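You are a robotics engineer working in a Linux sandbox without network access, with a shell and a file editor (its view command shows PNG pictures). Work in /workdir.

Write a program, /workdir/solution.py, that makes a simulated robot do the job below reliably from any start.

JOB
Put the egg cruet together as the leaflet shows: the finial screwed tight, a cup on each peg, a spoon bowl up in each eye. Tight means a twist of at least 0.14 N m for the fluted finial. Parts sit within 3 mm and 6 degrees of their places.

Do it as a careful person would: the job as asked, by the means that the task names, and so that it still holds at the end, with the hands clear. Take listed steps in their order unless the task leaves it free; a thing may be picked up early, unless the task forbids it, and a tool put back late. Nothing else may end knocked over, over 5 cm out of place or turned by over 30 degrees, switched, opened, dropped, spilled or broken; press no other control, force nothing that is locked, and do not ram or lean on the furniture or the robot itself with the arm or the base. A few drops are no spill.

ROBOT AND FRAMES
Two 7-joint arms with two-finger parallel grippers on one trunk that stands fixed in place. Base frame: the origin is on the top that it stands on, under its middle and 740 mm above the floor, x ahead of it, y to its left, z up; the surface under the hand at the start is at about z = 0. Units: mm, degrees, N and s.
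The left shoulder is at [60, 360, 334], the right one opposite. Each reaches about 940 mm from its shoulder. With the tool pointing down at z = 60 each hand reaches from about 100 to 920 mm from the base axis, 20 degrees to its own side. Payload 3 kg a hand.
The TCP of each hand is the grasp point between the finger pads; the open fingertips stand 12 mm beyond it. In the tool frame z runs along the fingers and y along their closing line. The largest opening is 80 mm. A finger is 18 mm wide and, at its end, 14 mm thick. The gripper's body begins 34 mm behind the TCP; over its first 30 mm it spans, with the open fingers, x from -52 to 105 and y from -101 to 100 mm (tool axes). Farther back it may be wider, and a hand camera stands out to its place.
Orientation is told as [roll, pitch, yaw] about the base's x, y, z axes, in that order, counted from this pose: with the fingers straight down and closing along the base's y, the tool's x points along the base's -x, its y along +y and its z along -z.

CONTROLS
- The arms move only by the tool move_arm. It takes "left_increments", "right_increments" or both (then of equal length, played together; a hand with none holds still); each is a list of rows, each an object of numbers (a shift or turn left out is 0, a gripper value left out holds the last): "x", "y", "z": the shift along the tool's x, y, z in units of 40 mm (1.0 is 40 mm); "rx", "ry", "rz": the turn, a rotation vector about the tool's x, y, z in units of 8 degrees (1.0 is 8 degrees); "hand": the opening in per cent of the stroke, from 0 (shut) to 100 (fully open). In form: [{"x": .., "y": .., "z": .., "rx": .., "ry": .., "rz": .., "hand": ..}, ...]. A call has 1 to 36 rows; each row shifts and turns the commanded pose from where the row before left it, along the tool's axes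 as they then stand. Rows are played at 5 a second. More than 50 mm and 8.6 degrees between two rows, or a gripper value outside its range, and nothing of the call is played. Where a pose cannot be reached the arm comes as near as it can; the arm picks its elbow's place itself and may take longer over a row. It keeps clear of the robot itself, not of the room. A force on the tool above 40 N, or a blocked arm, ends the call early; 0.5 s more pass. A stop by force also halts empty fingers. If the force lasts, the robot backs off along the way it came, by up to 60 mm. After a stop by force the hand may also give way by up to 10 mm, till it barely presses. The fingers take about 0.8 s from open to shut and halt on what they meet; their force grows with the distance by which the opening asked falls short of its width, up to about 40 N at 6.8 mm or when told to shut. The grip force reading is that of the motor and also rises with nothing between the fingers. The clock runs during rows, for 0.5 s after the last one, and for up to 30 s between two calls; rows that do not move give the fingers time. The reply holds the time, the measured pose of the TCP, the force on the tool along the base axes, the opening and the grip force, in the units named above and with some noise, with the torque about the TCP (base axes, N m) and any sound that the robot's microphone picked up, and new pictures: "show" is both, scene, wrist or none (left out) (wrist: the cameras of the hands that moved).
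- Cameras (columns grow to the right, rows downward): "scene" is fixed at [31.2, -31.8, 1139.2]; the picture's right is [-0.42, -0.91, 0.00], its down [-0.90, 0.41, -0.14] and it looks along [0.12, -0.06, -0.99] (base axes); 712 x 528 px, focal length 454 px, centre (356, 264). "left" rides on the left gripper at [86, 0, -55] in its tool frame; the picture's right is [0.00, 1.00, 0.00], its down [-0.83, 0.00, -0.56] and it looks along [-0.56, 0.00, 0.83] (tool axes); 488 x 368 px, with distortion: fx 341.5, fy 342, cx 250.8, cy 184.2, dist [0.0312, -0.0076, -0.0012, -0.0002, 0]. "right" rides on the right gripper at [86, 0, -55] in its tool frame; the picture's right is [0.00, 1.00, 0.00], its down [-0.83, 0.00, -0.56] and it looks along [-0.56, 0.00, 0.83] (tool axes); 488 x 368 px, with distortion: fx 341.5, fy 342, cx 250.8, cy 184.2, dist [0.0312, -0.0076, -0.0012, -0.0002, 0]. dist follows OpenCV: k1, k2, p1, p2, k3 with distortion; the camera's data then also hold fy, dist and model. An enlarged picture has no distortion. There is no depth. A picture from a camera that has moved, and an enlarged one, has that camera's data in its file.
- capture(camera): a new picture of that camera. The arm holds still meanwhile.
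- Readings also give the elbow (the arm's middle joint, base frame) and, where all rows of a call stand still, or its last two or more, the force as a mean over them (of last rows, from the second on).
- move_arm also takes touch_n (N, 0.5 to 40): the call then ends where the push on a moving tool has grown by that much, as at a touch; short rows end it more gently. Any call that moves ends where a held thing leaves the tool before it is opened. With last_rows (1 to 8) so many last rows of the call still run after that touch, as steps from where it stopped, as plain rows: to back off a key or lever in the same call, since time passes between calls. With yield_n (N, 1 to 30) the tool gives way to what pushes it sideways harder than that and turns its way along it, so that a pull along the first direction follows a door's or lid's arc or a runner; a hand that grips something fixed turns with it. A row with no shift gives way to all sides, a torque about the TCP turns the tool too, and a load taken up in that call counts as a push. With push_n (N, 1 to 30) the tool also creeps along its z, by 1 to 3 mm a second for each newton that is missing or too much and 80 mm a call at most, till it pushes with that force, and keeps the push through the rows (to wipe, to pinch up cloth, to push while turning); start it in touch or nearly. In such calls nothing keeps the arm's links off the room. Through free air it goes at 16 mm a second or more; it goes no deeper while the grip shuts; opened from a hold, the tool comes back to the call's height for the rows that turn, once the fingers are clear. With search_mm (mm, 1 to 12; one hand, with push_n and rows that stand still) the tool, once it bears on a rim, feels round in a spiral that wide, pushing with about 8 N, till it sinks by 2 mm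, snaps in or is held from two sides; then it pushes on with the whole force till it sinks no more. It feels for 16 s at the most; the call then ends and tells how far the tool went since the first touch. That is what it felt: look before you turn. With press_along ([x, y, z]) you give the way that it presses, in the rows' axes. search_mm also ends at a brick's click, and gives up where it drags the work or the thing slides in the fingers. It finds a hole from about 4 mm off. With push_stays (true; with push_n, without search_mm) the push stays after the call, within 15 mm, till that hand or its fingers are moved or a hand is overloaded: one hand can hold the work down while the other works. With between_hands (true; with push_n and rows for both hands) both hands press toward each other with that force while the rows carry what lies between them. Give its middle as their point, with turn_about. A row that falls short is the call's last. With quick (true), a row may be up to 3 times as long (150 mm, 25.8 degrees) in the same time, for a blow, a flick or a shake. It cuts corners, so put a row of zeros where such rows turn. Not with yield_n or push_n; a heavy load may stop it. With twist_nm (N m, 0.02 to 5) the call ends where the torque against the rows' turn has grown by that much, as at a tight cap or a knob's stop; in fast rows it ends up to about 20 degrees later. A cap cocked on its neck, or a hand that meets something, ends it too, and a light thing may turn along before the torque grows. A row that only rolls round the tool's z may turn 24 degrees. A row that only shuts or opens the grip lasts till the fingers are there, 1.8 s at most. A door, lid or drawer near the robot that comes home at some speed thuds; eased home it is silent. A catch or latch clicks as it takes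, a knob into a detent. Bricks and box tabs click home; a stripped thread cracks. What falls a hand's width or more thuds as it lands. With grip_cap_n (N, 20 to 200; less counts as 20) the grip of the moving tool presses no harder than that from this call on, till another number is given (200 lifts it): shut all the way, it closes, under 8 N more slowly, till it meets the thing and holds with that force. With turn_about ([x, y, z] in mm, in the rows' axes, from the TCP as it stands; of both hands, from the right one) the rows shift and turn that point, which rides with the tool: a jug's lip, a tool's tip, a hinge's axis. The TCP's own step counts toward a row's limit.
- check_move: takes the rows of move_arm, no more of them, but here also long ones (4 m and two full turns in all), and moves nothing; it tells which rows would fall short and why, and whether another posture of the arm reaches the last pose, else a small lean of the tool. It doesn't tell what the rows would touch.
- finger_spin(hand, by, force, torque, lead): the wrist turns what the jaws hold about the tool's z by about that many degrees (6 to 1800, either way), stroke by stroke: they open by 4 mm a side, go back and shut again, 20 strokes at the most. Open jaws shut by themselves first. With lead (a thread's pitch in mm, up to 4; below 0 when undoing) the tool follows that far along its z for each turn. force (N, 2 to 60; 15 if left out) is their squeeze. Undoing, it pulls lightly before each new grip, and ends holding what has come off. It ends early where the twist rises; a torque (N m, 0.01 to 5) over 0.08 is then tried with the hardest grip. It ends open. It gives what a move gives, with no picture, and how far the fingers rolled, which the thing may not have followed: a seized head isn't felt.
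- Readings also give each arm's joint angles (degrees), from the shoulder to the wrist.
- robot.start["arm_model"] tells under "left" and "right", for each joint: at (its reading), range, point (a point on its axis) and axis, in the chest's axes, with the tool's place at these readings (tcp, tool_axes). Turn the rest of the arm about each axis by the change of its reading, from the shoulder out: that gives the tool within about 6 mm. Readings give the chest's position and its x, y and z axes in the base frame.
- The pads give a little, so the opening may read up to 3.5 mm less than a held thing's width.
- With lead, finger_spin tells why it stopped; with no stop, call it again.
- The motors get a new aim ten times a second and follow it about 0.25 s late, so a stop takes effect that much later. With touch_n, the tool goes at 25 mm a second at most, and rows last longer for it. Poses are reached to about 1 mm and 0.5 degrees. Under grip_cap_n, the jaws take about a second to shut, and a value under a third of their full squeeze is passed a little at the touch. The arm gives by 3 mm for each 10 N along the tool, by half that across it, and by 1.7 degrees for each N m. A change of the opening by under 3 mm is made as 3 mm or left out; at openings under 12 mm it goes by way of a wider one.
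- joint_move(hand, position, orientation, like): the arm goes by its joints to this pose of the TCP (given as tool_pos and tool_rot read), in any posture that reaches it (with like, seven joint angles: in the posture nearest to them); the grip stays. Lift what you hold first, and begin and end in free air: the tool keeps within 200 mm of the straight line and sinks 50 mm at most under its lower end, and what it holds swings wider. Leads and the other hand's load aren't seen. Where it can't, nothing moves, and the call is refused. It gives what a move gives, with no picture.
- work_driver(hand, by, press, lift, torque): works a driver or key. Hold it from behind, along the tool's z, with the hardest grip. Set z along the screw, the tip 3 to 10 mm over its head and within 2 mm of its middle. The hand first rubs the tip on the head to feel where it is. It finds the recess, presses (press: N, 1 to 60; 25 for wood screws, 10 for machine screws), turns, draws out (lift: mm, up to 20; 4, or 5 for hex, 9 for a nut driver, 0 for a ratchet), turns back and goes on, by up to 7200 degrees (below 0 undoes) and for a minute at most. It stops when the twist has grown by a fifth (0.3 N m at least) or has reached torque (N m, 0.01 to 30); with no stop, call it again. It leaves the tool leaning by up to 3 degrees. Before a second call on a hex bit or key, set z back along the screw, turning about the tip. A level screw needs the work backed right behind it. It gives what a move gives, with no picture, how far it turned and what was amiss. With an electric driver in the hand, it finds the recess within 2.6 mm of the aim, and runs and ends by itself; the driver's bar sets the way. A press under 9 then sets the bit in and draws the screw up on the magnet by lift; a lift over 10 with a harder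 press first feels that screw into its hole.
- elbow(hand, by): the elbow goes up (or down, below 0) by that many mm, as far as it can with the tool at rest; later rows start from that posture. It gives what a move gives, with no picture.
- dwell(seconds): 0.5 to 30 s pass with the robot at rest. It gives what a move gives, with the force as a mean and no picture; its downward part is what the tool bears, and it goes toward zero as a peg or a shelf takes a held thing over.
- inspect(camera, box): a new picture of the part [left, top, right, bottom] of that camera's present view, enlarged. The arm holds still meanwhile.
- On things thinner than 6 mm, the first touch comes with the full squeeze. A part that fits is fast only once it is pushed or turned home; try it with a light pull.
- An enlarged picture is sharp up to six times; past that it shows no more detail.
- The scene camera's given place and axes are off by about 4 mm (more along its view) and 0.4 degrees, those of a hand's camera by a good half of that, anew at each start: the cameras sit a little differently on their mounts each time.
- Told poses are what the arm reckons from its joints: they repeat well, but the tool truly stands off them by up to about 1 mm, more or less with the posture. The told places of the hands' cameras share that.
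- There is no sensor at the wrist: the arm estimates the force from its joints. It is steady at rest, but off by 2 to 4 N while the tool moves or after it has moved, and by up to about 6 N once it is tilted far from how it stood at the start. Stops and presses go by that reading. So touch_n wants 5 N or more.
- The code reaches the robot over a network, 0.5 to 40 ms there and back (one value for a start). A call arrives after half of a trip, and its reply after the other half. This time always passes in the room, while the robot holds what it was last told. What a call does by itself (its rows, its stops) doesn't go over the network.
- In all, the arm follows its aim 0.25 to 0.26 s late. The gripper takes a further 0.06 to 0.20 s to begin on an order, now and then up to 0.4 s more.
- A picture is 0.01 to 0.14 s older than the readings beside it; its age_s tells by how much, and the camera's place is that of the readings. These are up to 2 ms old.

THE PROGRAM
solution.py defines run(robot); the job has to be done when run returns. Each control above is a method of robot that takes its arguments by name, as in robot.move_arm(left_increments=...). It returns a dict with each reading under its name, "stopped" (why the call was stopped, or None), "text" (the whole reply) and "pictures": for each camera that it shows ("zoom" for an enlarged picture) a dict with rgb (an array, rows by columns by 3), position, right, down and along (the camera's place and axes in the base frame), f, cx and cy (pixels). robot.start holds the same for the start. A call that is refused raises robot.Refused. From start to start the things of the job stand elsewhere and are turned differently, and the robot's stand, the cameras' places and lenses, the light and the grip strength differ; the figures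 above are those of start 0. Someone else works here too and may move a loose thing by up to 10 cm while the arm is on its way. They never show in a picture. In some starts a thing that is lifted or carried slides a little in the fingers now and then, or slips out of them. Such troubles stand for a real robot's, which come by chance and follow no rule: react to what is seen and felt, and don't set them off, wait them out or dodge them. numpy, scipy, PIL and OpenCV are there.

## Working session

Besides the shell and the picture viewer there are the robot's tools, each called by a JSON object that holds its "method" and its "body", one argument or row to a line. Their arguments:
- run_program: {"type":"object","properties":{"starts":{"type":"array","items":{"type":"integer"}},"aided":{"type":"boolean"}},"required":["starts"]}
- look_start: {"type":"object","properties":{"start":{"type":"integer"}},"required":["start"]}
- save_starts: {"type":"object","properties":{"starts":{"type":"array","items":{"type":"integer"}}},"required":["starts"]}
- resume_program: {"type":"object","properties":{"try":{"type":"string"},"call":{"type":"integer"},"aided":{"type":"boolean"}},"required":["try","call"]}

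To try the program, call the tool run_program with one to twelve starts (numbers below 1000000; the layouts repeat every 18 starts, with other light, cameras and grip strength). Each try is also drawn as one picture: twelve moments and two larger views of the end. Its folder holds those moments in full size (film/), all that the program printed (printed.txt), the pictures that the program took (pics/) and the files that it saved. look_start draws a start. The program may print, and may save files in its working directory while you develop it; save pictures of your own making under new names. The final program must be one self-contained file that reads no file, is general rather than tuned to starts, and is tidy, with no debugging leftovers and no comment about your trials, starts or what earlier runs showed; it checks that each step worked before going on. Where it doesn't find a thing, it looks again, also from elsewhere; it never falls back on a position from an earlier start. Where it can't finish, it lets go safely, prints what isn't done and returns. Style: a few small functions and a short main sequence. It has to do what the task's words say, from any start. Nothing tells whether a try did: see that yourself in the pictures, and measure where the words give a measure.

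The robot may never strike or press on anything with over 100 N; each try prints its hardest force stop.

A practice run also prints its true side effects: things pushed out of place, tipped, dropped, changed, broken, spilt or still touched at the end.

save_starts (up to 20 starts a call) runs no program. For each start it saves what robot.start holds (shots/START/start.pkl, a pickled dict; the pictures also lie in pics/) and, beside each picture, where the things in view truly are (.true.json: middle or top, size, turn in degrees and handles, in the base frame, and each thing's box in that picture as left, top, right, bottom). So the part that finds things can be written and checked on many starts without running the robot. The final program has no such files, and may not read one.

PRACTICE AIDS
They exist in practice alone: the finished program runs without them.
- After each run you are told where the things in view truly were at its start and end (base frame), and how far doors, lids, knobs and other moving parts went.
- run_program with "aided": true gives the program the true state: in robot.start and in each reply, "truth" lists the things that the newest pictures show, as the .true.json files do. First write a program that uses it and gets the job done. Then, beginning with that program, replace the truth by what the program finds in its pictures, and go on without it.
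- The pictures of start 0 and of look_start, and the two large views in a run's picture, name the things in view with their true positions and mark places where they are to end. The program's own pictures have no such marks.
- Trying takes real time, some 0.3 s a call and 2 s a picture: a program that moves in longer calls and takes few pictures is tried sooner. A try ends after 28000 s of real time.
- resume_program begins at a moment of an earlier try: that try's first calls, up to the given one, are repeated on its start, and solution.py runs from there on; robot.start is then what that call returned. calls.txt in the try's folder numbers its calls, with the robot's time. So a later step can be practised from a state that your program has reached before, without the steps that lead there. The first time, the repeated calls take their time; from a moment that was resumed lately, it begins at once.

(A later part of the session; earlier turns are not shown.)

```bash
cd /workdir && cat build.sh && wc -l src/* && cat src/a_head.py src/b_shape.py src/c_parts.py
```

```text
#!/bin/bash
# usage: build.sh [extra files]; src/*.py then the extras
cd /workdir; cat src/*.py "$@" > solution.py; python3 -m py_compile solution.py
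   84 src/a_head.py
   85 src/b_shape.py
   75 src/c_parts.py
  115 src/d_view.py
  101 src/e_fit.py
  220 src/f_arm.py
   88 src/g_scene.py
  195 src/h_plan.py
   73 src/i_find.py
  167 src/j_cell.py
  168 src/k_hands.py
  206 src/l_job.py
 1577 total
"""Assemble the egg cruet: rest, column, carrier, collar, finial, six cups, six spoons.

Things are found by matching the outlines of their shapes to the edges in the hand cameras' pictures.
Grasps and arm postures are chosen against a model of what was seen. Poses are 4 x 4 matrices, lengths mm.
"""
from contextlib import suppress
from functools import partial
from itertools import islice, product

import cv2
import numpy as np
from scipy.optimize import least_squares
from scipy.spatial import ConvexHull, cKDTree
from scipy.spatial.transform import Rotation

UP = np.array([0.0, 0.0, 1.0])


class Trouble(Exception):
    """A step did not work; it may be tried anew."""


class NoWay(Trouble):
    """An arm has no free way to a pose, and has not moved."""


# ---------------------------------------------------------------- poses

def pose(position=(0, 0, 0), rotation=np.eye(3)):
    result = np.eye(4)
    result[:3, :3], result[:3, 3] = rotation, position
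    return result


def turn(axis, degrees):
    return pose(rotation=Rotation.from_euler(axis, degrees, degrees=True).as_matrix())


def shift(x=0.0, y=0.0, z=0.0):
    return pose((x, y, z))


def raised(frame, height):
    return shift(z=height) @ frame


def twist(vector):
    """The pose of a shift (mm) and a rotation vector (degrees)."""
    return pose(vector[:3], Rotation.from_rotvec(vector[3:], degrees=True).as_matrix())


def untwist(frame):
    return np.r_[frame[:3, 3], Rotation.from_matrix(frame[:3, :3]).as_rotvec(degrees=True)]


def inverse(frame):
    return pose(-frame[:3, :3].T @ frame[:3, 3], frame[:3, :3].T)


def apply(frame, points):
    return np.asarray(points, float) @ frame[:3, :3].T + frame[:3, 3]


def unit(vectors):
    return vectors / (np.linalg.norm(vectors, axis=-1, keepdims=True) + 1e-12)


def heading(vector):
    return np.degrees(np.arctan2(vector[1], vector[0]))


def lean(frame):
    """Degrees between a frame's z and the vertical."""
    return np.degrees(np.arccos(np.clip(frame[2, 2], -1, 1)))


def wrap(degrees, period=360.0):
    return (degrees + period / 2) % period - period / 2


def apart(a, b):
    return np.linalg.norm(a[:3, 3] - b[:3, 3])


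# ---------------------------------------------------------------- shapes

def spread(corners, spacing):
    """Evenly spaced points and directions along a polyline."""
    points, directions = [], []
    for a, b in zip(corners[:-1], corners[1:]):
        count = max(1, round(np.linalg.norm(b - a) / spacing))
        points.append(a + (np.arange(count)[:, None] + 0.5) / count * (b - a))
        directions.append(np.tile(unit(b - a), (count, 1)))
    return np.vstack(points), np.vstack(directions)


def ring(radius, spacing):
    """Unit vectors toward evenly spaced points on a level circle."""
    angles = np.linspace(0, 2 * np.pi, max(8, round(2 * np.pi * radius / spacing)), endpoint=False)
    return np.c_[np.cos(angles), np.sin(angles), 0 * angles]


class Lathe:
    """A solid of revolution about the z of its place, which may stretch it; its profile runs counter-clockwise."""
    CELL = 0.2

    def __init__(self, profile, place=np.eye(4), smooth=(), faint=()):
        self.profile, self.place, self.smooth, self.faint = np.array(profile, float), place, smooth, faint
        cells = np.round((self.profile + [0, 2]) / self.CELL).astype(np.int32)
        solid = np.zeros(cells.max(0)[::-1] + 8, np.uint8)
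        cv2.fillPoly(solid, [cells], 1)
        self.solid, self.inward = cv2.erode(solid, np.ones((5, 5), np.uint8)) > 0, np.linalg.inv(place)

    def contains(self, points):
        x, y, z = np.moveaxis(apply(self.inward, points), -1, 0)
        rows = np.clip((z + 2) / self.CELL + 0.5, 0, self.solid.shape[0] - 1).astype(int)
        return self.solid[rows, np.minimum(np.hypot(x, y) / self.CELL + 0.5, self.solid.shape[1] - 1).astype(int)]

    def skin(self, spacing):
        levels = np.vstack([self.profile, spread(self.profile, spacing)[0]])
        return apply(self.place, np.vstack([radius * ring(radius, spacing) + height * UP for radius, height in levels]))

    def edges(self, eye, spacing):
        """Its creases and its silhouette; smooth creases show only as part of that, and faint ones count less."""
        eye, sides, edges = apply(self.inward, eye), np.roll(self.profile, -1, 0) - self.profile, []
        for index, (radius, height) in enumerate(self.profile):
            outward = ring(radius, spacing * (3 if index in self.faint else 1))
            facing = [dz * (outward @ eye - radius) > dr * (eye[2] - height) for dr, dz in sides[[index - 1, index]]]
            outward = outward[((facing[0] != facing[1]) | (index not in self.smooth)) & (radius > 0)]
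            edges.append((radius * outward + height * UP, np.cross(UP, outward)))
        for (r0, z0), (r1, z1) in zip(self.profile[:-1], self.profile[1:]):
            if z1 - z0 > 0.5:
                cosine = (r0 + (r1 - r0) / (z1 - z0) * (eye[2] - z0)) / (np.hypot(*eye[:2]) + 1e-9)
                for side in (-1, 1) if abs(cosine) < 0.98 else ():
                    angle = np.arctan2(eye[1], eye[0]) + side * np.arccos(cosine)
                    out = np.array([np.cos(angle), np.sin(angle), 0])
                    edges.append(spread(np.array([r0 * out + z0 * UP, r1 * out + z1 * UP]), spacing))
        return [(apply(self.place, points), unit(directions @ self.place[:3, :3].T)) for points, directions in edges]


class Shape:
    """Lathes and sharp edges (wires) in a thing's own frame: origin under its middle, z up when it stands."""

    def __init__(self, lathes=(), wires=(), spacing=1.0, faces=(), pieces=None):
        self.lathes, self.wires, self.spacing = lathes, [np.array(w, float) for w in wires], spacing
        self.skin = np.vstack([*(lathe.skin(5) for lathe in lathes), *(spread(w, 5)[0] for w in self.wires), *faces])
        self.hull = self.skin[ConvexHull(self.skin, qhull_options="QJ").vertices]
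        self.pieces = pieces or [lathe.skin(5) for lathe in lathes] + self.wires
        self.height, self.radius = self.hull[:, 2].max(), np.hypot(*self.hull[:, :2].T).max()

    def contains(self, points):
        inside = np.zeros(points.shape[:-1], bool)
        for lathe in self.lathes:
            inside |= lathe.contains(points)
        return inside

    def outline(self, eye, coarseness=1.0):
        """Points and directions of the edges that the shape does not hide from the eye, evenly spaced as seen."""
        spacing = self.spacing * coarseness
        edges = [edge for lathe in self.lathes for edge in lathe.edges(eye, spacing)]
        edges += [spread(wire, spacing) for wire in self.wires]
        points, directions = (np.vstack(column) for column in zip(*edges))
        rays = unit(eye - points)
        seen = np.diff(np.floor(np.cumsum(np.sqrt(np.abs(1 - (rays * directions).sum(1) ** 2)))), prepend=0) > 0
        steps = np.arange(0.8, np.hypot(self.height, 2 * self.radius) if self.lathes else 0, 1.5)
        seen[seen] = ~self.contains(points[seen, None] + steps[:, None] * rays[seen, None]).any(1)
        return points[seen], directions[seen]


def tube(bore, radius, height, place=np.eye(4)):
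    return Lathe([(bore, 1.2), (bore + 1.2, 0), (radius, 0), (radius, height), (bore + 1.2, height),
                  (bore, height - 1.2)], place)


def pin(radius, foot, top, place=np.eye(4)):
    return Lathe([(0, foot), (radius, foot), (radius, top - 1), (radius - 1, top), (0, top)], place, smooth=(2,))


def rectangle(x0, x1, y0, y1, z):
    return [(x0, y0, z), (x1, y0, z), (x1, y1, z), (x0, y1, z), (x0, y0, z)]


def spoon_from(height):
    """The spoon above that height; its hollow faces -x."""
    oval = shift(-1.1, 0, 97) @ turn("y", 90) @ np.diag([1.44, 1, 1, 1])
    return Shape([Lathe([(0, height), (2.35, height), (2.35, 84), (0, 84)], smooth=(2,), faint=(1,) if height else ()),
                  Lathe([(0, 0), (9.7, 0), (8, 2.2), (4.4, 3.7), (0, 4.3)], oval, smooth=(2, 3))], spacing=0.7)


def flutes():
    """The edges of the finial's twelve ribs."""
    star = ring(1, np.pi / 12) * np.resize([11.8, 12.9], (24, 1))
    ribs = [(rib + 14 * UP, rib + 27 * UP, 1.8 * unit(rib) + 40 * UP) for rib in star[1::2]]
    return ribs + [np.vstack([star, star[:1]]) + height * UP for height in (14, 27)]


def tray_rim(azimuth):
    """The corners of a piece of the tray's rim."""
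    return np.vstack([apply(turn("z", azimuth + end), [(99, 0, 20), (107, 0, 20), (107, 0, 0)]) for end in (0, 15)])


def leaflet_line(*corners):
    """A line on the leaflet's face, given as (sideways, share of the way up)."""
    return [(135 * up, side, 265 * up) for side, up in corners]


BOARD_TOP, BOARD_HALF, RACK_TOP = 9.0, (150, 400), 35.0
TRAY_FLOOR, PEG_TOP, ROD_TOP, DISH_FLOOR = 16.5, 31.7, 128.0, 20.0
PEGS = [turn("z", 30 + 60 * k) @ shift(x=75) for k in range(6)]
EYES = [turn("z", 60 * k) @ shift(x=30) for k in range(6)]
PINS = [pin(3.85, TRAY_FLOOR, ROD_TOP)] + [pin(3.25, TRAY_FLOOR, PEG_TOP, peg) for peg in PEGS]
RACKS = [(-111, -91, -360, -230), (-51, -31, -360, -230)]
COUNTS = {"rest": 1, "column": 1, "carrier": 1, "collar": 1, "finial": 1, "cup": 6, "spoon": 6}
RACK_HOLES = [shift(x, y) for x in (-41, -101) for y in (-245, -295, -345)]
SHAPES = {
    "stand": Shape([Lathe([(0, 10.4), (106, 10.4), (106, 20.5), (99.6, 20.5), (99.6, TRAY_FLOOR),
                           (0, TRAY_FLOOR)]), *PINS],
                   spacing=1.5, pieces=[tray_rim(k) for k in range(0, 360, 15)] + [p.skin(5) for p in PINS]),
    "rest": Shape([Lathe([(4.4, 1.3), (5.7, 0), (16, 0), (16, 5), (9, 5), (9, 17), (38.85, 17), (38.85, 25), (36.1, 25),
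                          (36.1, DISH_FLOOR), (9.3, DISH_FLOOR), (9.3, 30), (4.4, 30)],
                         smooth=(1, 4, 5, 6, 10), faint=(8, 9, 11))]),
    "column": Shape([Lathe([(4.4, 1.1), (5.5, 0), (9.4, 0), (9.4, 4), (7.9, 7.5), (11.6, 14), (11.6, 26), (7.9, 32.5),
                            (9.4, 36), (9.4, 40), (5.5, 40), (4.4, 38.9)], smooth=range(1, 11))], spacing=0.7),
    "carrier": Shape([tube(4.4, 9.4, 16), *[tube(2.8, 5.6, 16, eye) for eye in EYES]],
                     [apply(eye, [(-20, y, 12), (-6, y, 12)]) for eye in EYES for y in (-2, 2)]),
    "collar": Shape([tube(4.4, 9.4, 14)], spacing=0.5),
    "finial": Shape([Lathe([(0, 15), (4, 15), (4, 0), (9.45, 0), (9.45, 14), (12.2, 14), (12.2, 27), (1.8, 40),
                            (0, 40)], smooth=(1, 5, 6))], flutes(), spacing=0.7),
    "cup": Shape([Lathe([(0, 17), (4.2, 17), (4.2, 1.5), (5.7, 0), (16, 0), (16, 4), (7.4, 4), (7.4, 18), (13.5, 23),
                         (20.5, 35), (22, 54), (19.3, 54), (18.1, 35.5), (10.9, 26.2), (0, 26.2)],
                        smooth=(1, 9, 12))]),
    "spoon": spoon_from(0),
    "bowl": spoon_from(68),
    "eye": Shape([tube(2.8, 5.6, 16)], spacing=0.4),
    "hole": Shape(wires=[3 * ring(3, 0.8)], spacing=0.4),
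    "board": Shape(wires=[rectangle(-150, 150, -400, 400, 0), *[rectangle(*rack, RACK_TOP) for rack in RACKS]],
                   spacing=5, pieces=[rectangle(*rack, 0) + rectangle(*rack, RACK_TOP) for rack in RACKS]),
    "leaflet": Shape(wires=[leaflet_line((-210, 0), (210, 0), (210, 1), (-210, 1), (-210, 0))], spacing=5,
                     faces=[leaflet_line(*[(side, up) for side in range(-210, 211, 10)])
                            for up in np.linspace(0, 1, 30)],
                     pieces=[rectangle(0, 195, -210, 210, 0) + leaflet_line((-210, 1), (210, 1))]),
}
```

```bash
cd /workdir && cat src/d_view.py src/e_fit.py src/f_arm.py
```

```text
# ---------------------------------------------------------------- pictures

CHANCE = 0.35


class View:
    """An undistorted picture with its camera and the strength of its edges."""

    def __init__(self, picture, mount_error=np.eye(4)):
        axes = Rotation.from_matrix(np.array([picture[k] for k in ("right", "down", "along")]).T).as_matrix()
        self.told = pose(picture["position"], axes)
        self.camera = self.told @ mount_error
        self.focal = np.array([picture["f"], picture.get("fy", picture["f"])])
        self.centre = np.array([picture["cx"], picture["cy"]]) - 0.5
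        self.rgb = np.ascontiguousarray(picture["rgb"], np.uint8)
        self.size = np.array(self.rgb.shape[1::-1])
        if picture.get("dist") is not None:
            lens = np.array([[self.focal[0], 0, self.centre[0]], [0, self.focal[1], self.centre[1]], [0, 0, 1]])
            maps = cv2.initUndistortRectifyMap(lens, np.array(picture["dist"], float), None, lens, self.size, cv2.CV_32F)
            self.rgb = cv2.remap(self.rgb, *maps, cv2.INTER_LINEAR, borderMode=cv2.BORDER_REPLICATE)
        self.blocked, self.responses = np.zeros(self.rgb.shape[:2], np.uint8), {}
        logs = np.log(cv2.GaussianBlur(self.rgb.astype(np.float32), (0, 0), 0.8) + 20)
        colours = logs @ np.float32([[1 / 3, 1, 0.35], [1 / 3, -1, 0.35], [1 / 3, 0, -0.7]])
        gx, gy = (cv2.Scharr(colours, -1, *axis) / 32 for axis in ((1, 0), (0, 1)))
        self.tensor = np.dstack([(gx * gx).sum(2), 2 * (gx * gy).sum(2), (gy * gy).sum(2)])
        self.noise = max(np.sqrt(np.percentile(self.tensor[..., 0] + self.tensor[..., 2], 30)), 0.003)

    @property
    def eye(self):
        return self.camera[:3, 3]

    def project(self, points):
        local = (points - self.eye) @ self.camera[:3, :3]
        return local[..., :2] / np.maximum(local[..., 2:], 1.0) * self.focal + self.centre

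    def ground(self, pixel, height):
        """Where a pixel's ray meets that height."""
        ray = self.camera[:3, :3] @ [*(pixel - self.centre) / self.focal, 1]
        return self.eye + ray * (height - self.eye[2]) / min(ray[2], -1e-3)

    def scale(self, point):
        """Pixels a millimetre at that point."""
        return self.focal[0] / max((point - self.eye) @ self.camera[:3, 2], 1.0)

    def normals(self, points, directions):
        along = unit(self.project(points + 0.1 * directions) - self.project(points))
        return along[..., ::-1] * [1, -1]

    def shows(self, pixels):
        within = ((pixels >= 7) & (pixels <= self.size - 8)).all(-1)
        column, row = np.moveaxis(np.clip(pixels, 0, self.size - 1).astype(int), -1, 0)
        return within & (self.blocked[row, column] == 0)

    def block(self, points, grow=0):
        """Disregard what lies behind the convex hull of these points."""
        points = points[(points - self.eye) @ self.camera[:3, 2] > 10]
        if len(points):
            corners = cv2.convexHull(np.clip(self.project(points), -5000, 5000).astype(np.int32))
            cv2.fillConvexPoly(self.blocked, corners, 1)
            cv2.polylines(self.blocked, [corners], True, 1, 1 + 2 * int(grow))

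    def busiest(self, window, contrast):
        """The pixel, well inside the picture, round which the most edges run in all directions, and how many do."""
        energy, free = self.tensor[..., 0] + self.tensor[..., 2], cv2.dilate(self.blocked, np.ones((7, 7))) == 0
        sharp = self.tensor * ((energy > contrast ** 2) * free / (energy + 1e-9))[..., None]
        xx, xy, yy = np.moveaxis(cv2.GaussianBlur(sharp, (0, 0), window), -1, 0)
        least = np.pad(((xx + yy - np.hypot(xx - yy, xy)) * free)[25:-25, 25:-25], 25)
        return np.array(np.unravel_index(least.argmax(), least.shape)[::-1]), least.max()

    def strength(self, pixels, normals):
        """How far the contrast across the normals exceeds that along them, in units of the noise."""
        grid = pixels.astype(np.float32)
        xx, xy, yy = np.moveaxis(cv2.remap(self.tensor, grid[..., 0], grid[..., 1], cv2.INTER_LINEAR), -1, 0)
        across = np.maximum(xx * normals[..., 0] ** 2 + xy * normals[..., 0] * normals[..., 1]
                            + yy * normals[..., 1] ** 2, 0)
        return np.maximum(np.sqrt(across) - 1.5 * np.sqrt(np.maximum(xx + yy - across, 0)), 0) / self.noise

    def response(self, tolerance):
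        """For twelve directions of the normal, a map of the trust in an edge within that many pixels."""
        radius = int(np.clip(round(tolerance), 1, 12))
        if radius not in self.responses:
            grid = np.dstack(np.meshgrid(np.arange(self.size[0]), np.arange(self.size[1])))
            disc = cv2.getStructuringElement(cv2.MORPH_ELLIPSE, (2 * radius - 1,) * 2)
            maps = [trust(self.strength(grid, np.array([np.cos(a), np.sin(a)]))) for a in np.arange(12) * np.pi / 12]
            maps = np.array([cv2.GaussianBlur(cv2.dilate(m, disc), (0, 0), 0.5 * radius) for m in maps], np.float32)
            maps[:, ~self.shows(grid)] = CHANCE
            self.responses[radius] = maps
        return self.responses[radius]

    def nearest_edges(self, points, directions, reach):
        """For each model point: its normal, the pixels to the likeliest edge along it, and that edge's weight."""
        pixels, normals = self.project(points), self.normals(points, directions)
        step = max(0.5, reach / 8)
        offsets = np.arange(-12 * step - 2 * step, 12 * step + 2.5 * step, step)
        profile = self.strength(pixels[:, None] + offsets[:, None] * normals[:, None], normals[:, None])
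        before, middle, after = profile[:, :-2], profile[:, 1:-1], profile[:, 2:]
        distance = offsets[1:-1] + step * (before - after) / np.minimum(2 * (before - 2 * middle + after), -1e-6)
        weight = (middle > before) * (middle >= after) * trust(middle) * np.exp(-0.5 * (distance / reach) ** 2)
        best = np.arange(len(points)), weight.argmax(1)
        return normals, np.clip(distance[best], -3 * reach, 3 * reach), weight[best] * self.shows(pixels)


def trust(strength):
    return strength ** 2 / (strength ** 2 + 9)


def edge_equations(view, points, directions, frame, reach):
    """Weighted pixel errors of an outline, and how a small twist of the frame about its origin changes them."""
    normals, errors, weights = view.nearest_edges(points, directions, reach)
    local, pixels = apply(inverse(frame), points), view.project(points)
    moved = [view.project(apply(frame @ twist(0.01 * axis), local)) for axis in np.eye(6)]
    slopes = np.array([((m - pixels) * normals).sum(1) / 0.01 for m in moved]).T
    return slopes * np.sqrt(weights)[:, None], errors * np.sqrt(weights)




def lattice(spans, steps):
    """All twists on a grid with these half-widths and steps."""
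    axes = [np.arange(-np.floor(span / step), np.floor(span / step) + 1) * step for span, step in zip(spans, steps)]
    return np.stack(np.meshgrid(*axes, indexing="ij"), -1).reshape(-1, 6)


def placed_outline(view, shape, frame, coarseness=1.0):
    points, directions = shape.outline(apply(inverse(frame), view.eye), coarseness)
    return apply(frame, points), directions @ frame[:3, :3].T


def rough_scores(view, shape, frame, pivot, twists, tolerance):
    """The evidence for the outline after each twist about the pivot, give or take the tolerance (mm)."""
    points, directions = placed_outline(view, shape, frame, 2)
    length, keep = 2 * shape.spacing * len(points), slice(None, None, 1 + len(points) // 250)
    points, directions = apply(inverse(pivot), points[keep]), directions[keep] @ pivot[:3, :3]
    response = view.response(tolerance * view.scale(apply(frame, shape.hull.mean(0))))
    turns, index = np.unique(twists[:, 3:], axis=0, return_inverse=True)
    scores = np.zeros(len(twists))
    for number, rotation in enumerate(turns):
        turned, chosen = pivot @ twist(np.r_[0, 0, 0, rotation]), np.flatnonzero(index == number)
        moved = apply(turned, points)
        normals = view.normals(moved, directions @ turned[:3, :3].T)
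        bins = np.round(np.arctan2(normals[:, 1], normals[:, 0]) / np.pi * len(response)).astype(int) % len(response)
        for part in np.array_split(chosen, 1 + len(chosen) // 1000):
            pixels = view.project(moved + (twists[part, :3] @ pivot[:3, :3].T)[:, None])
            pixels = np.clip(pixels + 0.5, 0, view.size - 1).astype(int)
            scores[part] = response[bins, pixels[..., 1], pixels[..., 0]].mean(1)
    return (scores - CHANCE) * length


class Fit:
    """A frame, the share of its outline that is in view, the share of that met by edges, and the evidence in mm."""

    def __init__(self, views, shape, frame, tolerance=0.3):
        met, shown, count = 0.0, 0.0, 1e-6
        for view in views:
            points, directions = placed_outline(view, shape, frame)
            met += view.nearest_edges(points, directions, max(1.0, tolerance * view.scale(points.mean(0))))[2].sum()
            shown, count = shown + view.shows(view.project(points)).sum(), count + len(points)
        self.frame, self.shown, self.share = frame, shown / count, met / max(shown, 1)
        self.evidence = (met - CHANCE * shown) * shape.spacing


def refine(views, shape, frame, pivot, slack, start=np.zeros(6), reach=1.0):
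    """Fit a twist about the pivot to the edges, held back by its slack (mm, degrees)."""
    current = np.array(start, float)
    relative, stiffness = inverse(pivot) @ frame, 1 / np.square(np.maximum(slack, 1e-3))
    for round_, shrink in enumerate((1, 1, 0.7, 0.5, 0.35, 0.25, 0.15, 0.15)):
        moved = pivot @ twist(current)
        if round_ in (0, 3):
            outlines = [shape.outline(apply(inverse(moved @ relative), view.eye)) for view in views]
        normal, right = np.diag(stiffness), -stiffness * current
        for view, (points, directions) in zip(views, outlines):
            points, directions = apply(moved @ relative, points), directions @ (moved @ relative)[:3, :3].T
            scale = view.scale(points.mean(0))
            slopes, errors = edge_equations(view, points, directions, moved, max(1.0, reach * shrink * scale))
            trusted = 0.2 / (0.5 + 0.15 * scale) ** 2
            normal, right = normal + trusted * slopes.T @ slopes, right + trusted * slopes.T @ errors
        current = untwist(twist(current) @ twist(np.linalg.solve(normal, right)))
    return Fit(views, shape, pivot @ twist(current) @ relative)


def peaks(twists, scores, separation, count):
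    """The best twists that differ from each other by more than the separation."""
    scores, found = scores.copy(), []
    while len(found) < count and scores.max() > -np.inf:
        found.append(twists[scores.argmax()])
        scores[(np.abs(twists - found[-1]) <= separation).all(1)] = -np.inf
    return found


def locate(views, shape, frame, pivot, spans, slack, step=0.8, tries=3):
    """The best fit after a search within the spans (mm, degrees) about the pivot."""
    arm = np.linalg.norm(apply(inverse(pivot) @ frame, shape.hull), axis=1).max()
    steps = np.r_[[step] * 3, [np.degrees(1.5 * step / arm)] * 3]
    twists = lattice(spans, steps)
    scores = sum(rough_scores(view, shape, frame, pivot, twists, 0.7 * step) for view in views)
    starts = peaks(twists, scores, 2.5 * steps, tries)
    return max((refine(views, shape, frame, pivot, slack, start, step) for start in starts), key=lambda f: f.evidence)


def calibrate(views, stand):
    """A hand camera's error on its mount and the stand's frame, from views of the stand from several sides."""
    fits = [locate([view], SHAPES["stand"], stand, stand, (14, 14, 16, 0, 0, 0), (20, 20, 20, 0.5, 0.5, 1), 2.0, 5)
            for view in views]
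    fits = [(view, fit.frame) for view, fit in zip(views, fits) if fit.share > 0.4]
    if len(fits) < 3:
        raise Trouble("the stand was not seen well enough to set up the camera")

    def misfit(x):
        centre = shift(x[6], x[7]) @ stand @ shift(z=60)
        gaps = [untwist(inverse(centre) @ view.told @ twist(x[:6]) @ inverse(view.camera) @ seen @ shift(z=60))[:5]
                for view, seen in fits]
        return np.r_[x / [3, 3, 6, 0.3, 0.3, 0.3, 50, 50], np.ravel(gaps / np.array([0.3, 0.3, 0.6, 0.3, 0.3]))]

    solution = least_squares(misfit, np.zeros(8), loss="soft_l1", f_scale=2).x
    return twist(solution[:6]), shift(*solution[6:]) @ stand

# ---------------------------------------------------------------- the robot's body

DOWN, CAMERA_PLACE = turn("y", 180), (85.7, 0, -54.9)
FINGER = np.array([[(-9, 0, -6), (9, 14.5, 12)], [(-10, 8, -14), (10, 21, -6)], [(-10.5, 11, -34), (10.5, 26, -14)]])
PALM = np.array([[(-19, -104, -115), (19, 100, -34)], [(-26, -45, -110), (26, 45, -65)],
                 [(-52, -15, -82), (-29, 15, -46)], [(-36, -105, -150), (36, 88, -110)]])
TOOL_RODS = np.array([[(28, 0, -93), (80, 0, -73)], [(90, 0, -66), (90, 1, -66)], [(0, 0, -135), (0, 0, -220)]])
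TOOL_RADII = np.array([7, 18, 50])
LINK_RADII = np.array([80, 65, 72, 72, 62, 50, 55])
POST_RODS, POST_RADII = np.array([[(0, 0, 0), (0, 0, 700)], [(0, 0, 90), (40, 0, 90)]]), np.array([50, 45])
PALM_RODS, PALM_RADII = np.array([[(0, -82, -56), (0, 80, -56)], [(0, -80, -125), (0, 60, -125)]]), np.array([24, 35])


def finger_boxes(gap):
    boxes = FINGER + [0, gap / 2, 0]
    return np.concatenate([boxes, np.sort(boxes * [1, -1, 1], axis=1)])


def corners(boxes):
    return np.stack([boxes[:, [i, j, k], [0, 1, 2]] for i in (0, 1) for j in (0, 1) for k in (0, 1)], 1)


def box_distance(points, boxes):
    beyond = np.maximum(boxes[:, 0] - points[:, None], points[:, None] - boxes[:, 1])
    return (np.linalg.norm(np.maximum(beyond, 0), axis=2) + np.minimum(beyond.max(2), 0)).min(initial=1e3)


def rod_distance(points, rods, radii, point_radii=0.0):
    """The least gap between balls at the points and capsules round the rods."""
    along, offset = rods[:, 1] - rods[:, 0], points[:, None] - rods[:, 0]
    share = np.clip((offset * along).sum(2) / (along * along).sum(1), 0, 1)
    gaps = np.linalg.norm(offset - share[..., None] * along, axis=2) - radii - np.reshape(point_radii, (-1, 1))
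    return gaps.min(initial=1e3)


def beads(rods, radii):
    """Capsules as rows of balls."""
    shares = np.linspace(0, 1, 7)[:, None, None]
    return (rods[:, 0] + shares * (rods[:, 1] - rods[:, 0])).reshape(-1, 3), np.tile(radii, 7)


class Chain:
    """One arm's kinematics, for many sets of joint angles (radians) at once."""

    def __init__(self, model, chest):
        self.zero, (self.low, self.high) = np.radians(model["at"]), np.radians(model["range"]).T
        self.points = apply(chest, model["point"])
        self.axes = unit(np.array(model["axis"]) @ chest[:3, :3].T)
        self.tool = chest @ pose(model["tcp"], Rotation.from_matrix(np.array(model["tool_axes"]).T).as_matrix())
        self.shoulder = self.points[0]

    def forward(self, angles):
        """The tool's frames, and the joints' points and axes."""
        angles = np.atleast_2d(angles)
        frames, points, axes = np.tile(np.eye(4), (len(angles), 1, 1)), [], []
        for point, axis, angle in zip(self.points, self.axes, (angles - self.zero).T):
            points.append(frames[:, :3, :3] @ point + frames[:, :3, 3])
            axes.append(frames[:, :3, :3] @ axis)
            cross, joint = np.cross(np.eye(3), axis), np.tile(np.eye(4), (len(angles), 1, 1))
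            joint[:, :3, :3] += np.sin(angle)[:, None, None] * cross + (1 - np.cos(angle))[:, None, None] * (cross @ cross)
            joint[:, :3, 3] = point - joint[:, :3, :3] @ point
            frames = frames @ joint
        return frames @ self.tool, np.stack(points, 1), np.stack(axes, 1)

    def follow(self, angles, targets, rounds=12, tidy=0.0):
        """Joint angles that reach the targets from these angles, and by how much (mm) each misses."""
        angles = np.array(np.broadcast_to(angles, (len(targets), 7)))
        for round_ in range(rounds):
            tools, points, axes = self.forward(angles)
            turns = Rotation.from_matrix(targets[:, :3, :3] @ tools[:, :3, :3].transpose(0, 2, 1)).as_rotvec()
            errors = np.hstack([(targets[:, :3, 3] - tools[:, :3, 3]) / 300, turns])
            slopes = np.concatenate([np.cross(axes, tools[:, None, :3, 3] - points) / 300, axes], 2)
            solver = slopes @ np.linalg.inv(slopes.transpose(0, 2, 1) @ slopes + 1e-3 * np.eye(6))
            wish = np.maximum(self.low + 0.4 - angles, 0) - np.maximum(angles - self.high + 0.4, 0)
            wish = (wish - 0.3 * angles * [0, 0, 1, 0, 0, 0, 0]) * tidy * (round_ < rounds - 5)
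            steps = wish + np.einsum("nij,nj->ni", solver, errors - np.einsum("nij,ni->nj", slopes, wish))
            angles = np.clip(angles + steps / np.maximum(np.abs(steps).max(1, keepdims=True) / 0.4, 1), self.low, self.high)
        return angles, 300 * np.linalg.norm(errors, axis=1)

    def strain(self, angles, misses):
        """A cost that grows toward the joints' ends, with a wrist or arm stretched straight, and with a miss."""
        margins = np.degrees(np.minimum(angles - self.low, self.high - angles))
        bends = np.degrees(np.abs(angles[:, [3, 5]])) - [35, -10]
        cost = (np.maximum(28 - margins, 0) ** 2).sum(1) / 150 + (np.maximum(25 - bends, 0) ** 2).sum(1) / 150
        cost += 0.3 * (angles[:, [2, 4]] ** 2).sum(1)
        return np.where((misses < 2) & (margins.min(1) > 6) & (bends[:, 0] > 0), cost, np.inf)

    def postures(self, targets):
        """The easiest elbow-up joint angles for each target, and their strain."""
        wrists = targets[:, :3, 3] - 200 * targets[:, :3, 2] - self.shoulder
        seeds = np.zeros((3, len(targets), 7)) + [0, 0, 0, 2.2, 0, 0.9, 0]
        seeds[..., 0] = np.arctan2(wrists[:, 1], wrists[:, 0]) * self.axes[0, 2]
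        seeds[..., 6] = (self.low[6] + self.high[6]) / 2 + np.array([[-2], [0], [2]])
        angles, misses = self.follow(seeds.reshape(-1, 7), np.tile(targets, (3, 1, 1)), 30, 1.0)
        costs = self.strain(angles, misses).reshape(3, -1)
        return angles.reshape(3, -1, 7)[costs.argmin(0), np.arange(len(targets))], costs.min(0)

    def links(self, angles):
        """Rods for the base, shoulder, upper arm, elbow, forearm and the two parts of the wrist."""
        _, (p,), (a,) = self.forward(angles)
        return np.array([(p[0] * [1, 1, 0], p[0]), (p[1] - 65 * a[1], p[1] + 65 * a[1]), (p[1], p[2]),
                         (p[3] - 45 * a[3], p[3] + 45 * a[3]), (p[3], p[4]), (p[4] - 75 * a[5], p[4] + 75 * a[5]),
                         (p[4], p[6])])


class Hand:
    """One arm with its gripper and camera."""

    def __init__(self, robot, side):
        self.robot, self.side, self.mount_error, self.refused = robot, side, np.eye(4), []
        self.held, self.hold, self.held_by, self.zero_error = None, np.eye(4), None, np.zeros(3)
        chest = pose(robot.start["chest position"], np.array(robot.start["chest axes"], float).T)
        self.chain = Chain(robot.start["arm_model"][side], chest)
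        self.read(robot.start)
        self.wide = View(robot.start["pictures"][side])
        self.mount = pose(CAMERA_PLACE, (inverse(self.tool) @ self.wide.told)[:3, :3])
        self.aim = self.wide.told @ inverse(self.mount)
        self.zero_error, self.tool = (self.tool - self.aim)[:3, 3], self.aim
        outward = np.sign(self.chain.shoulder[1])
        self.parking = shift(480, 600 * outward, 520) @ turn("z", 30 * outward) @ DOWN
        other = Chain(robot.start["arm_model"]["left" if side == "right" else "right"], chest)
        parked = other.postures((shift(480, -600 * outward, 520) @ turn("z", -30 * outward) @ DOWN)[None])[0][0]
        self.others = np.vstack([POST_RODS, other.links(parked)]), np.r_[POST_RADII, LINK_RADII]

    def read(self, reply):
        self.reply = reply
        position, angles = reply[self.side + "_tool_pos"] - self.zero_error, reply[self.side + "_tool_rot"]
        self.tool = shift(*position) @ turn("xyz", angles) @ DOWN
        self.angles = np.radians(reply[self.side + "_joint angles"])
        self.gap = reply[self.side + "_finger_gap"]

    def rows(self, targets, stride, swing):
        """Rows that lead from the present aim through the targets in steps of at most stride mm and swing degrees."""
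        rows, current = [], self.aim
        for target in targets:
            change = untwist(inverse(current) @ target)
            count = int(np.ceil(max(np.linalg.norm(change[:3]) / stride, np.linalg.norm(change[3:]) / swing, 1e-3)))
            stops = [current @ twist(change * k / count) for k in range(count + 1)]
            steps = [untwist(inverse(a) @ b) / [40, 40, 40, 8, 8, 8] for a, b in zip(stops, stops[1:])]
            rows += [dict(zip(("x", "y", "z", "rx", "ry", "rz"), map(float, step))) for step in steps]
            current = target
        return rows

    def can_reach(self, *targets):
        rows = self.rows(targets[::-1 - len(targets) // 30][::-1], 400, 60)[:36]
        return "fall short" not in self.robot.check_move(**{self.side + "_increments": rows})["text"]

    def move(self, *targets, stride=40, swing=8, gap=None, rest=2, **options):
        """Go through the targets; tells whether the hand came to the last one without a stop."""
        rows = self.rows(targets, stride, swing) + [{} for _ in range(rest)]
        if gap is not None:
            rows[0]["hand"] = float(np.clip(gap / 0.8, 0, 100))
        for first in range(0, len(rows), 36):
            self.read(self.robot.move_arm(**{self.side + "_increments": rows[first:first + 36]}, **options))
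            if self.reply["stopped"] or "out of reach" in self.reply["text"]:
                self.aim = self.tool
                return False
        self.aim = targets[-1] if apart(self.tool, targets[-1]) < 1.5 else self.tool
        return True

    def go(self, *targets, **options):
        if not self.move(*targets, **options) and apart(self.tool, targets[-1]) > 3:
            raise Trouble(f"the {self.side} hand did not get through: {self.reply['stopped'] or 'out of reach'}")

    def settle(self, target, tolerance=0.4):
        """Go to the target and take out what the readings show to be left."""
        self.go(target, stride=20, rest=3)
        for _ in range(2):
            error = untwist(inverse(self.tool) @ target)
            if np.linalg.norm(error[:3]) < tolerance and np.linalg.norm(error[3:]) < 0.35:
                break
            self.go(target @ twist(0.8 * error), rest=3)
            self.aim = target

    def grip(self, gap, force=40):
        rows = [{"hand": float(np.clip(gap / 0.8, 0, 100))}, {}]
        self.read(self.robot.move_arm(**{self.side + "_increments": rows}, grip_cap_n=force))

    def swing_to(self, target, angles):
        """Go by the joints; both ends must be high in free air."""
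        rotation = Rotation.from_matrix((target @ DOWN)[:3, :3]).as_euler("xyz", degrees=True)
        self.read(self.robot.joint_move(hand=self.side, position=target[:3, 3].tolist(), orientation=rotation.tolist(),
                                        like=np.degrees(angles).tolist()))
        self.aim = target if apart(self.tool, target) < 1.5 else self.tool

    def body(self):
        """Rods and radii for the whole arm and hand as they stand."""
        rods = [self.chain.links(self.angles), apply(self.tool, TOOL_RODS), apply(self.tool, PALM_RODS)]
        return np.vstack(rods), np.r_[LINK_RADII, TOOL_RADII, PALM_RADII]

    def round_robot(self, tool, angles):
        """The least gap to the post, to its own base and to the other arm when that is parked."""
        links = self.chain.links(angles)
        arm, arm_radii = beads(links[3:], LINK_RADII[3:])
        hand, hand_radii = beads(apply(tool, np.vstack([TOOL_RODS, PALM_RODS])), np.r_[TOOL_RADII, PALM_RADII])
        return min(rod_distance(arm, *self.others, arm_radii), rod_distance(hand, *self.others, hand_radii),
                   rod_distance(hand, links[:3], LINK_RADII[:3], hand_radii))

    def camera_at(self, tool):
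        return tool @ self.mount @ self.mount_error

    def look(self, points=None, margin=0.0):
        """A picture: the whole view, or enlarged to the points with a margin (mm) round them."""
        if points is None:
            picture = self.robot.capture(camera=self.side)["pictures"][self.side]
        else:
            self.wide.camera = self.camera_at(self.tool)
            pixels, pad = self.wide.project(points), margin * self.wide.scale(points.mean(0))
            low, high = np.clip([pixels.min(0) - pad, pixels.max(0) + pad], 0, self.wide.size)
            half = self.wide.size / 2 * np.clip(((high - low) / self.wide.size).max(), 1 / 6, 1)
            middle = np.clip((low + high) / 2, half, self.wide.size - half)
            box = np.round(np.r_[middle - half, middle + half]).astype(int).tolist()
            picture = self.robot.inspect(camera=self.side, box=box)["pictures"]["zoom"]
        view = View(picture, self.mount_error)
        view.tool = view.told @ inverse(self.mount)
        for box in corners(finger_boxes(self.gap)):
            view.block(apply(view.tool, box), 0.7 * view.scale(view.tool[:3, 3]))
        return view
```

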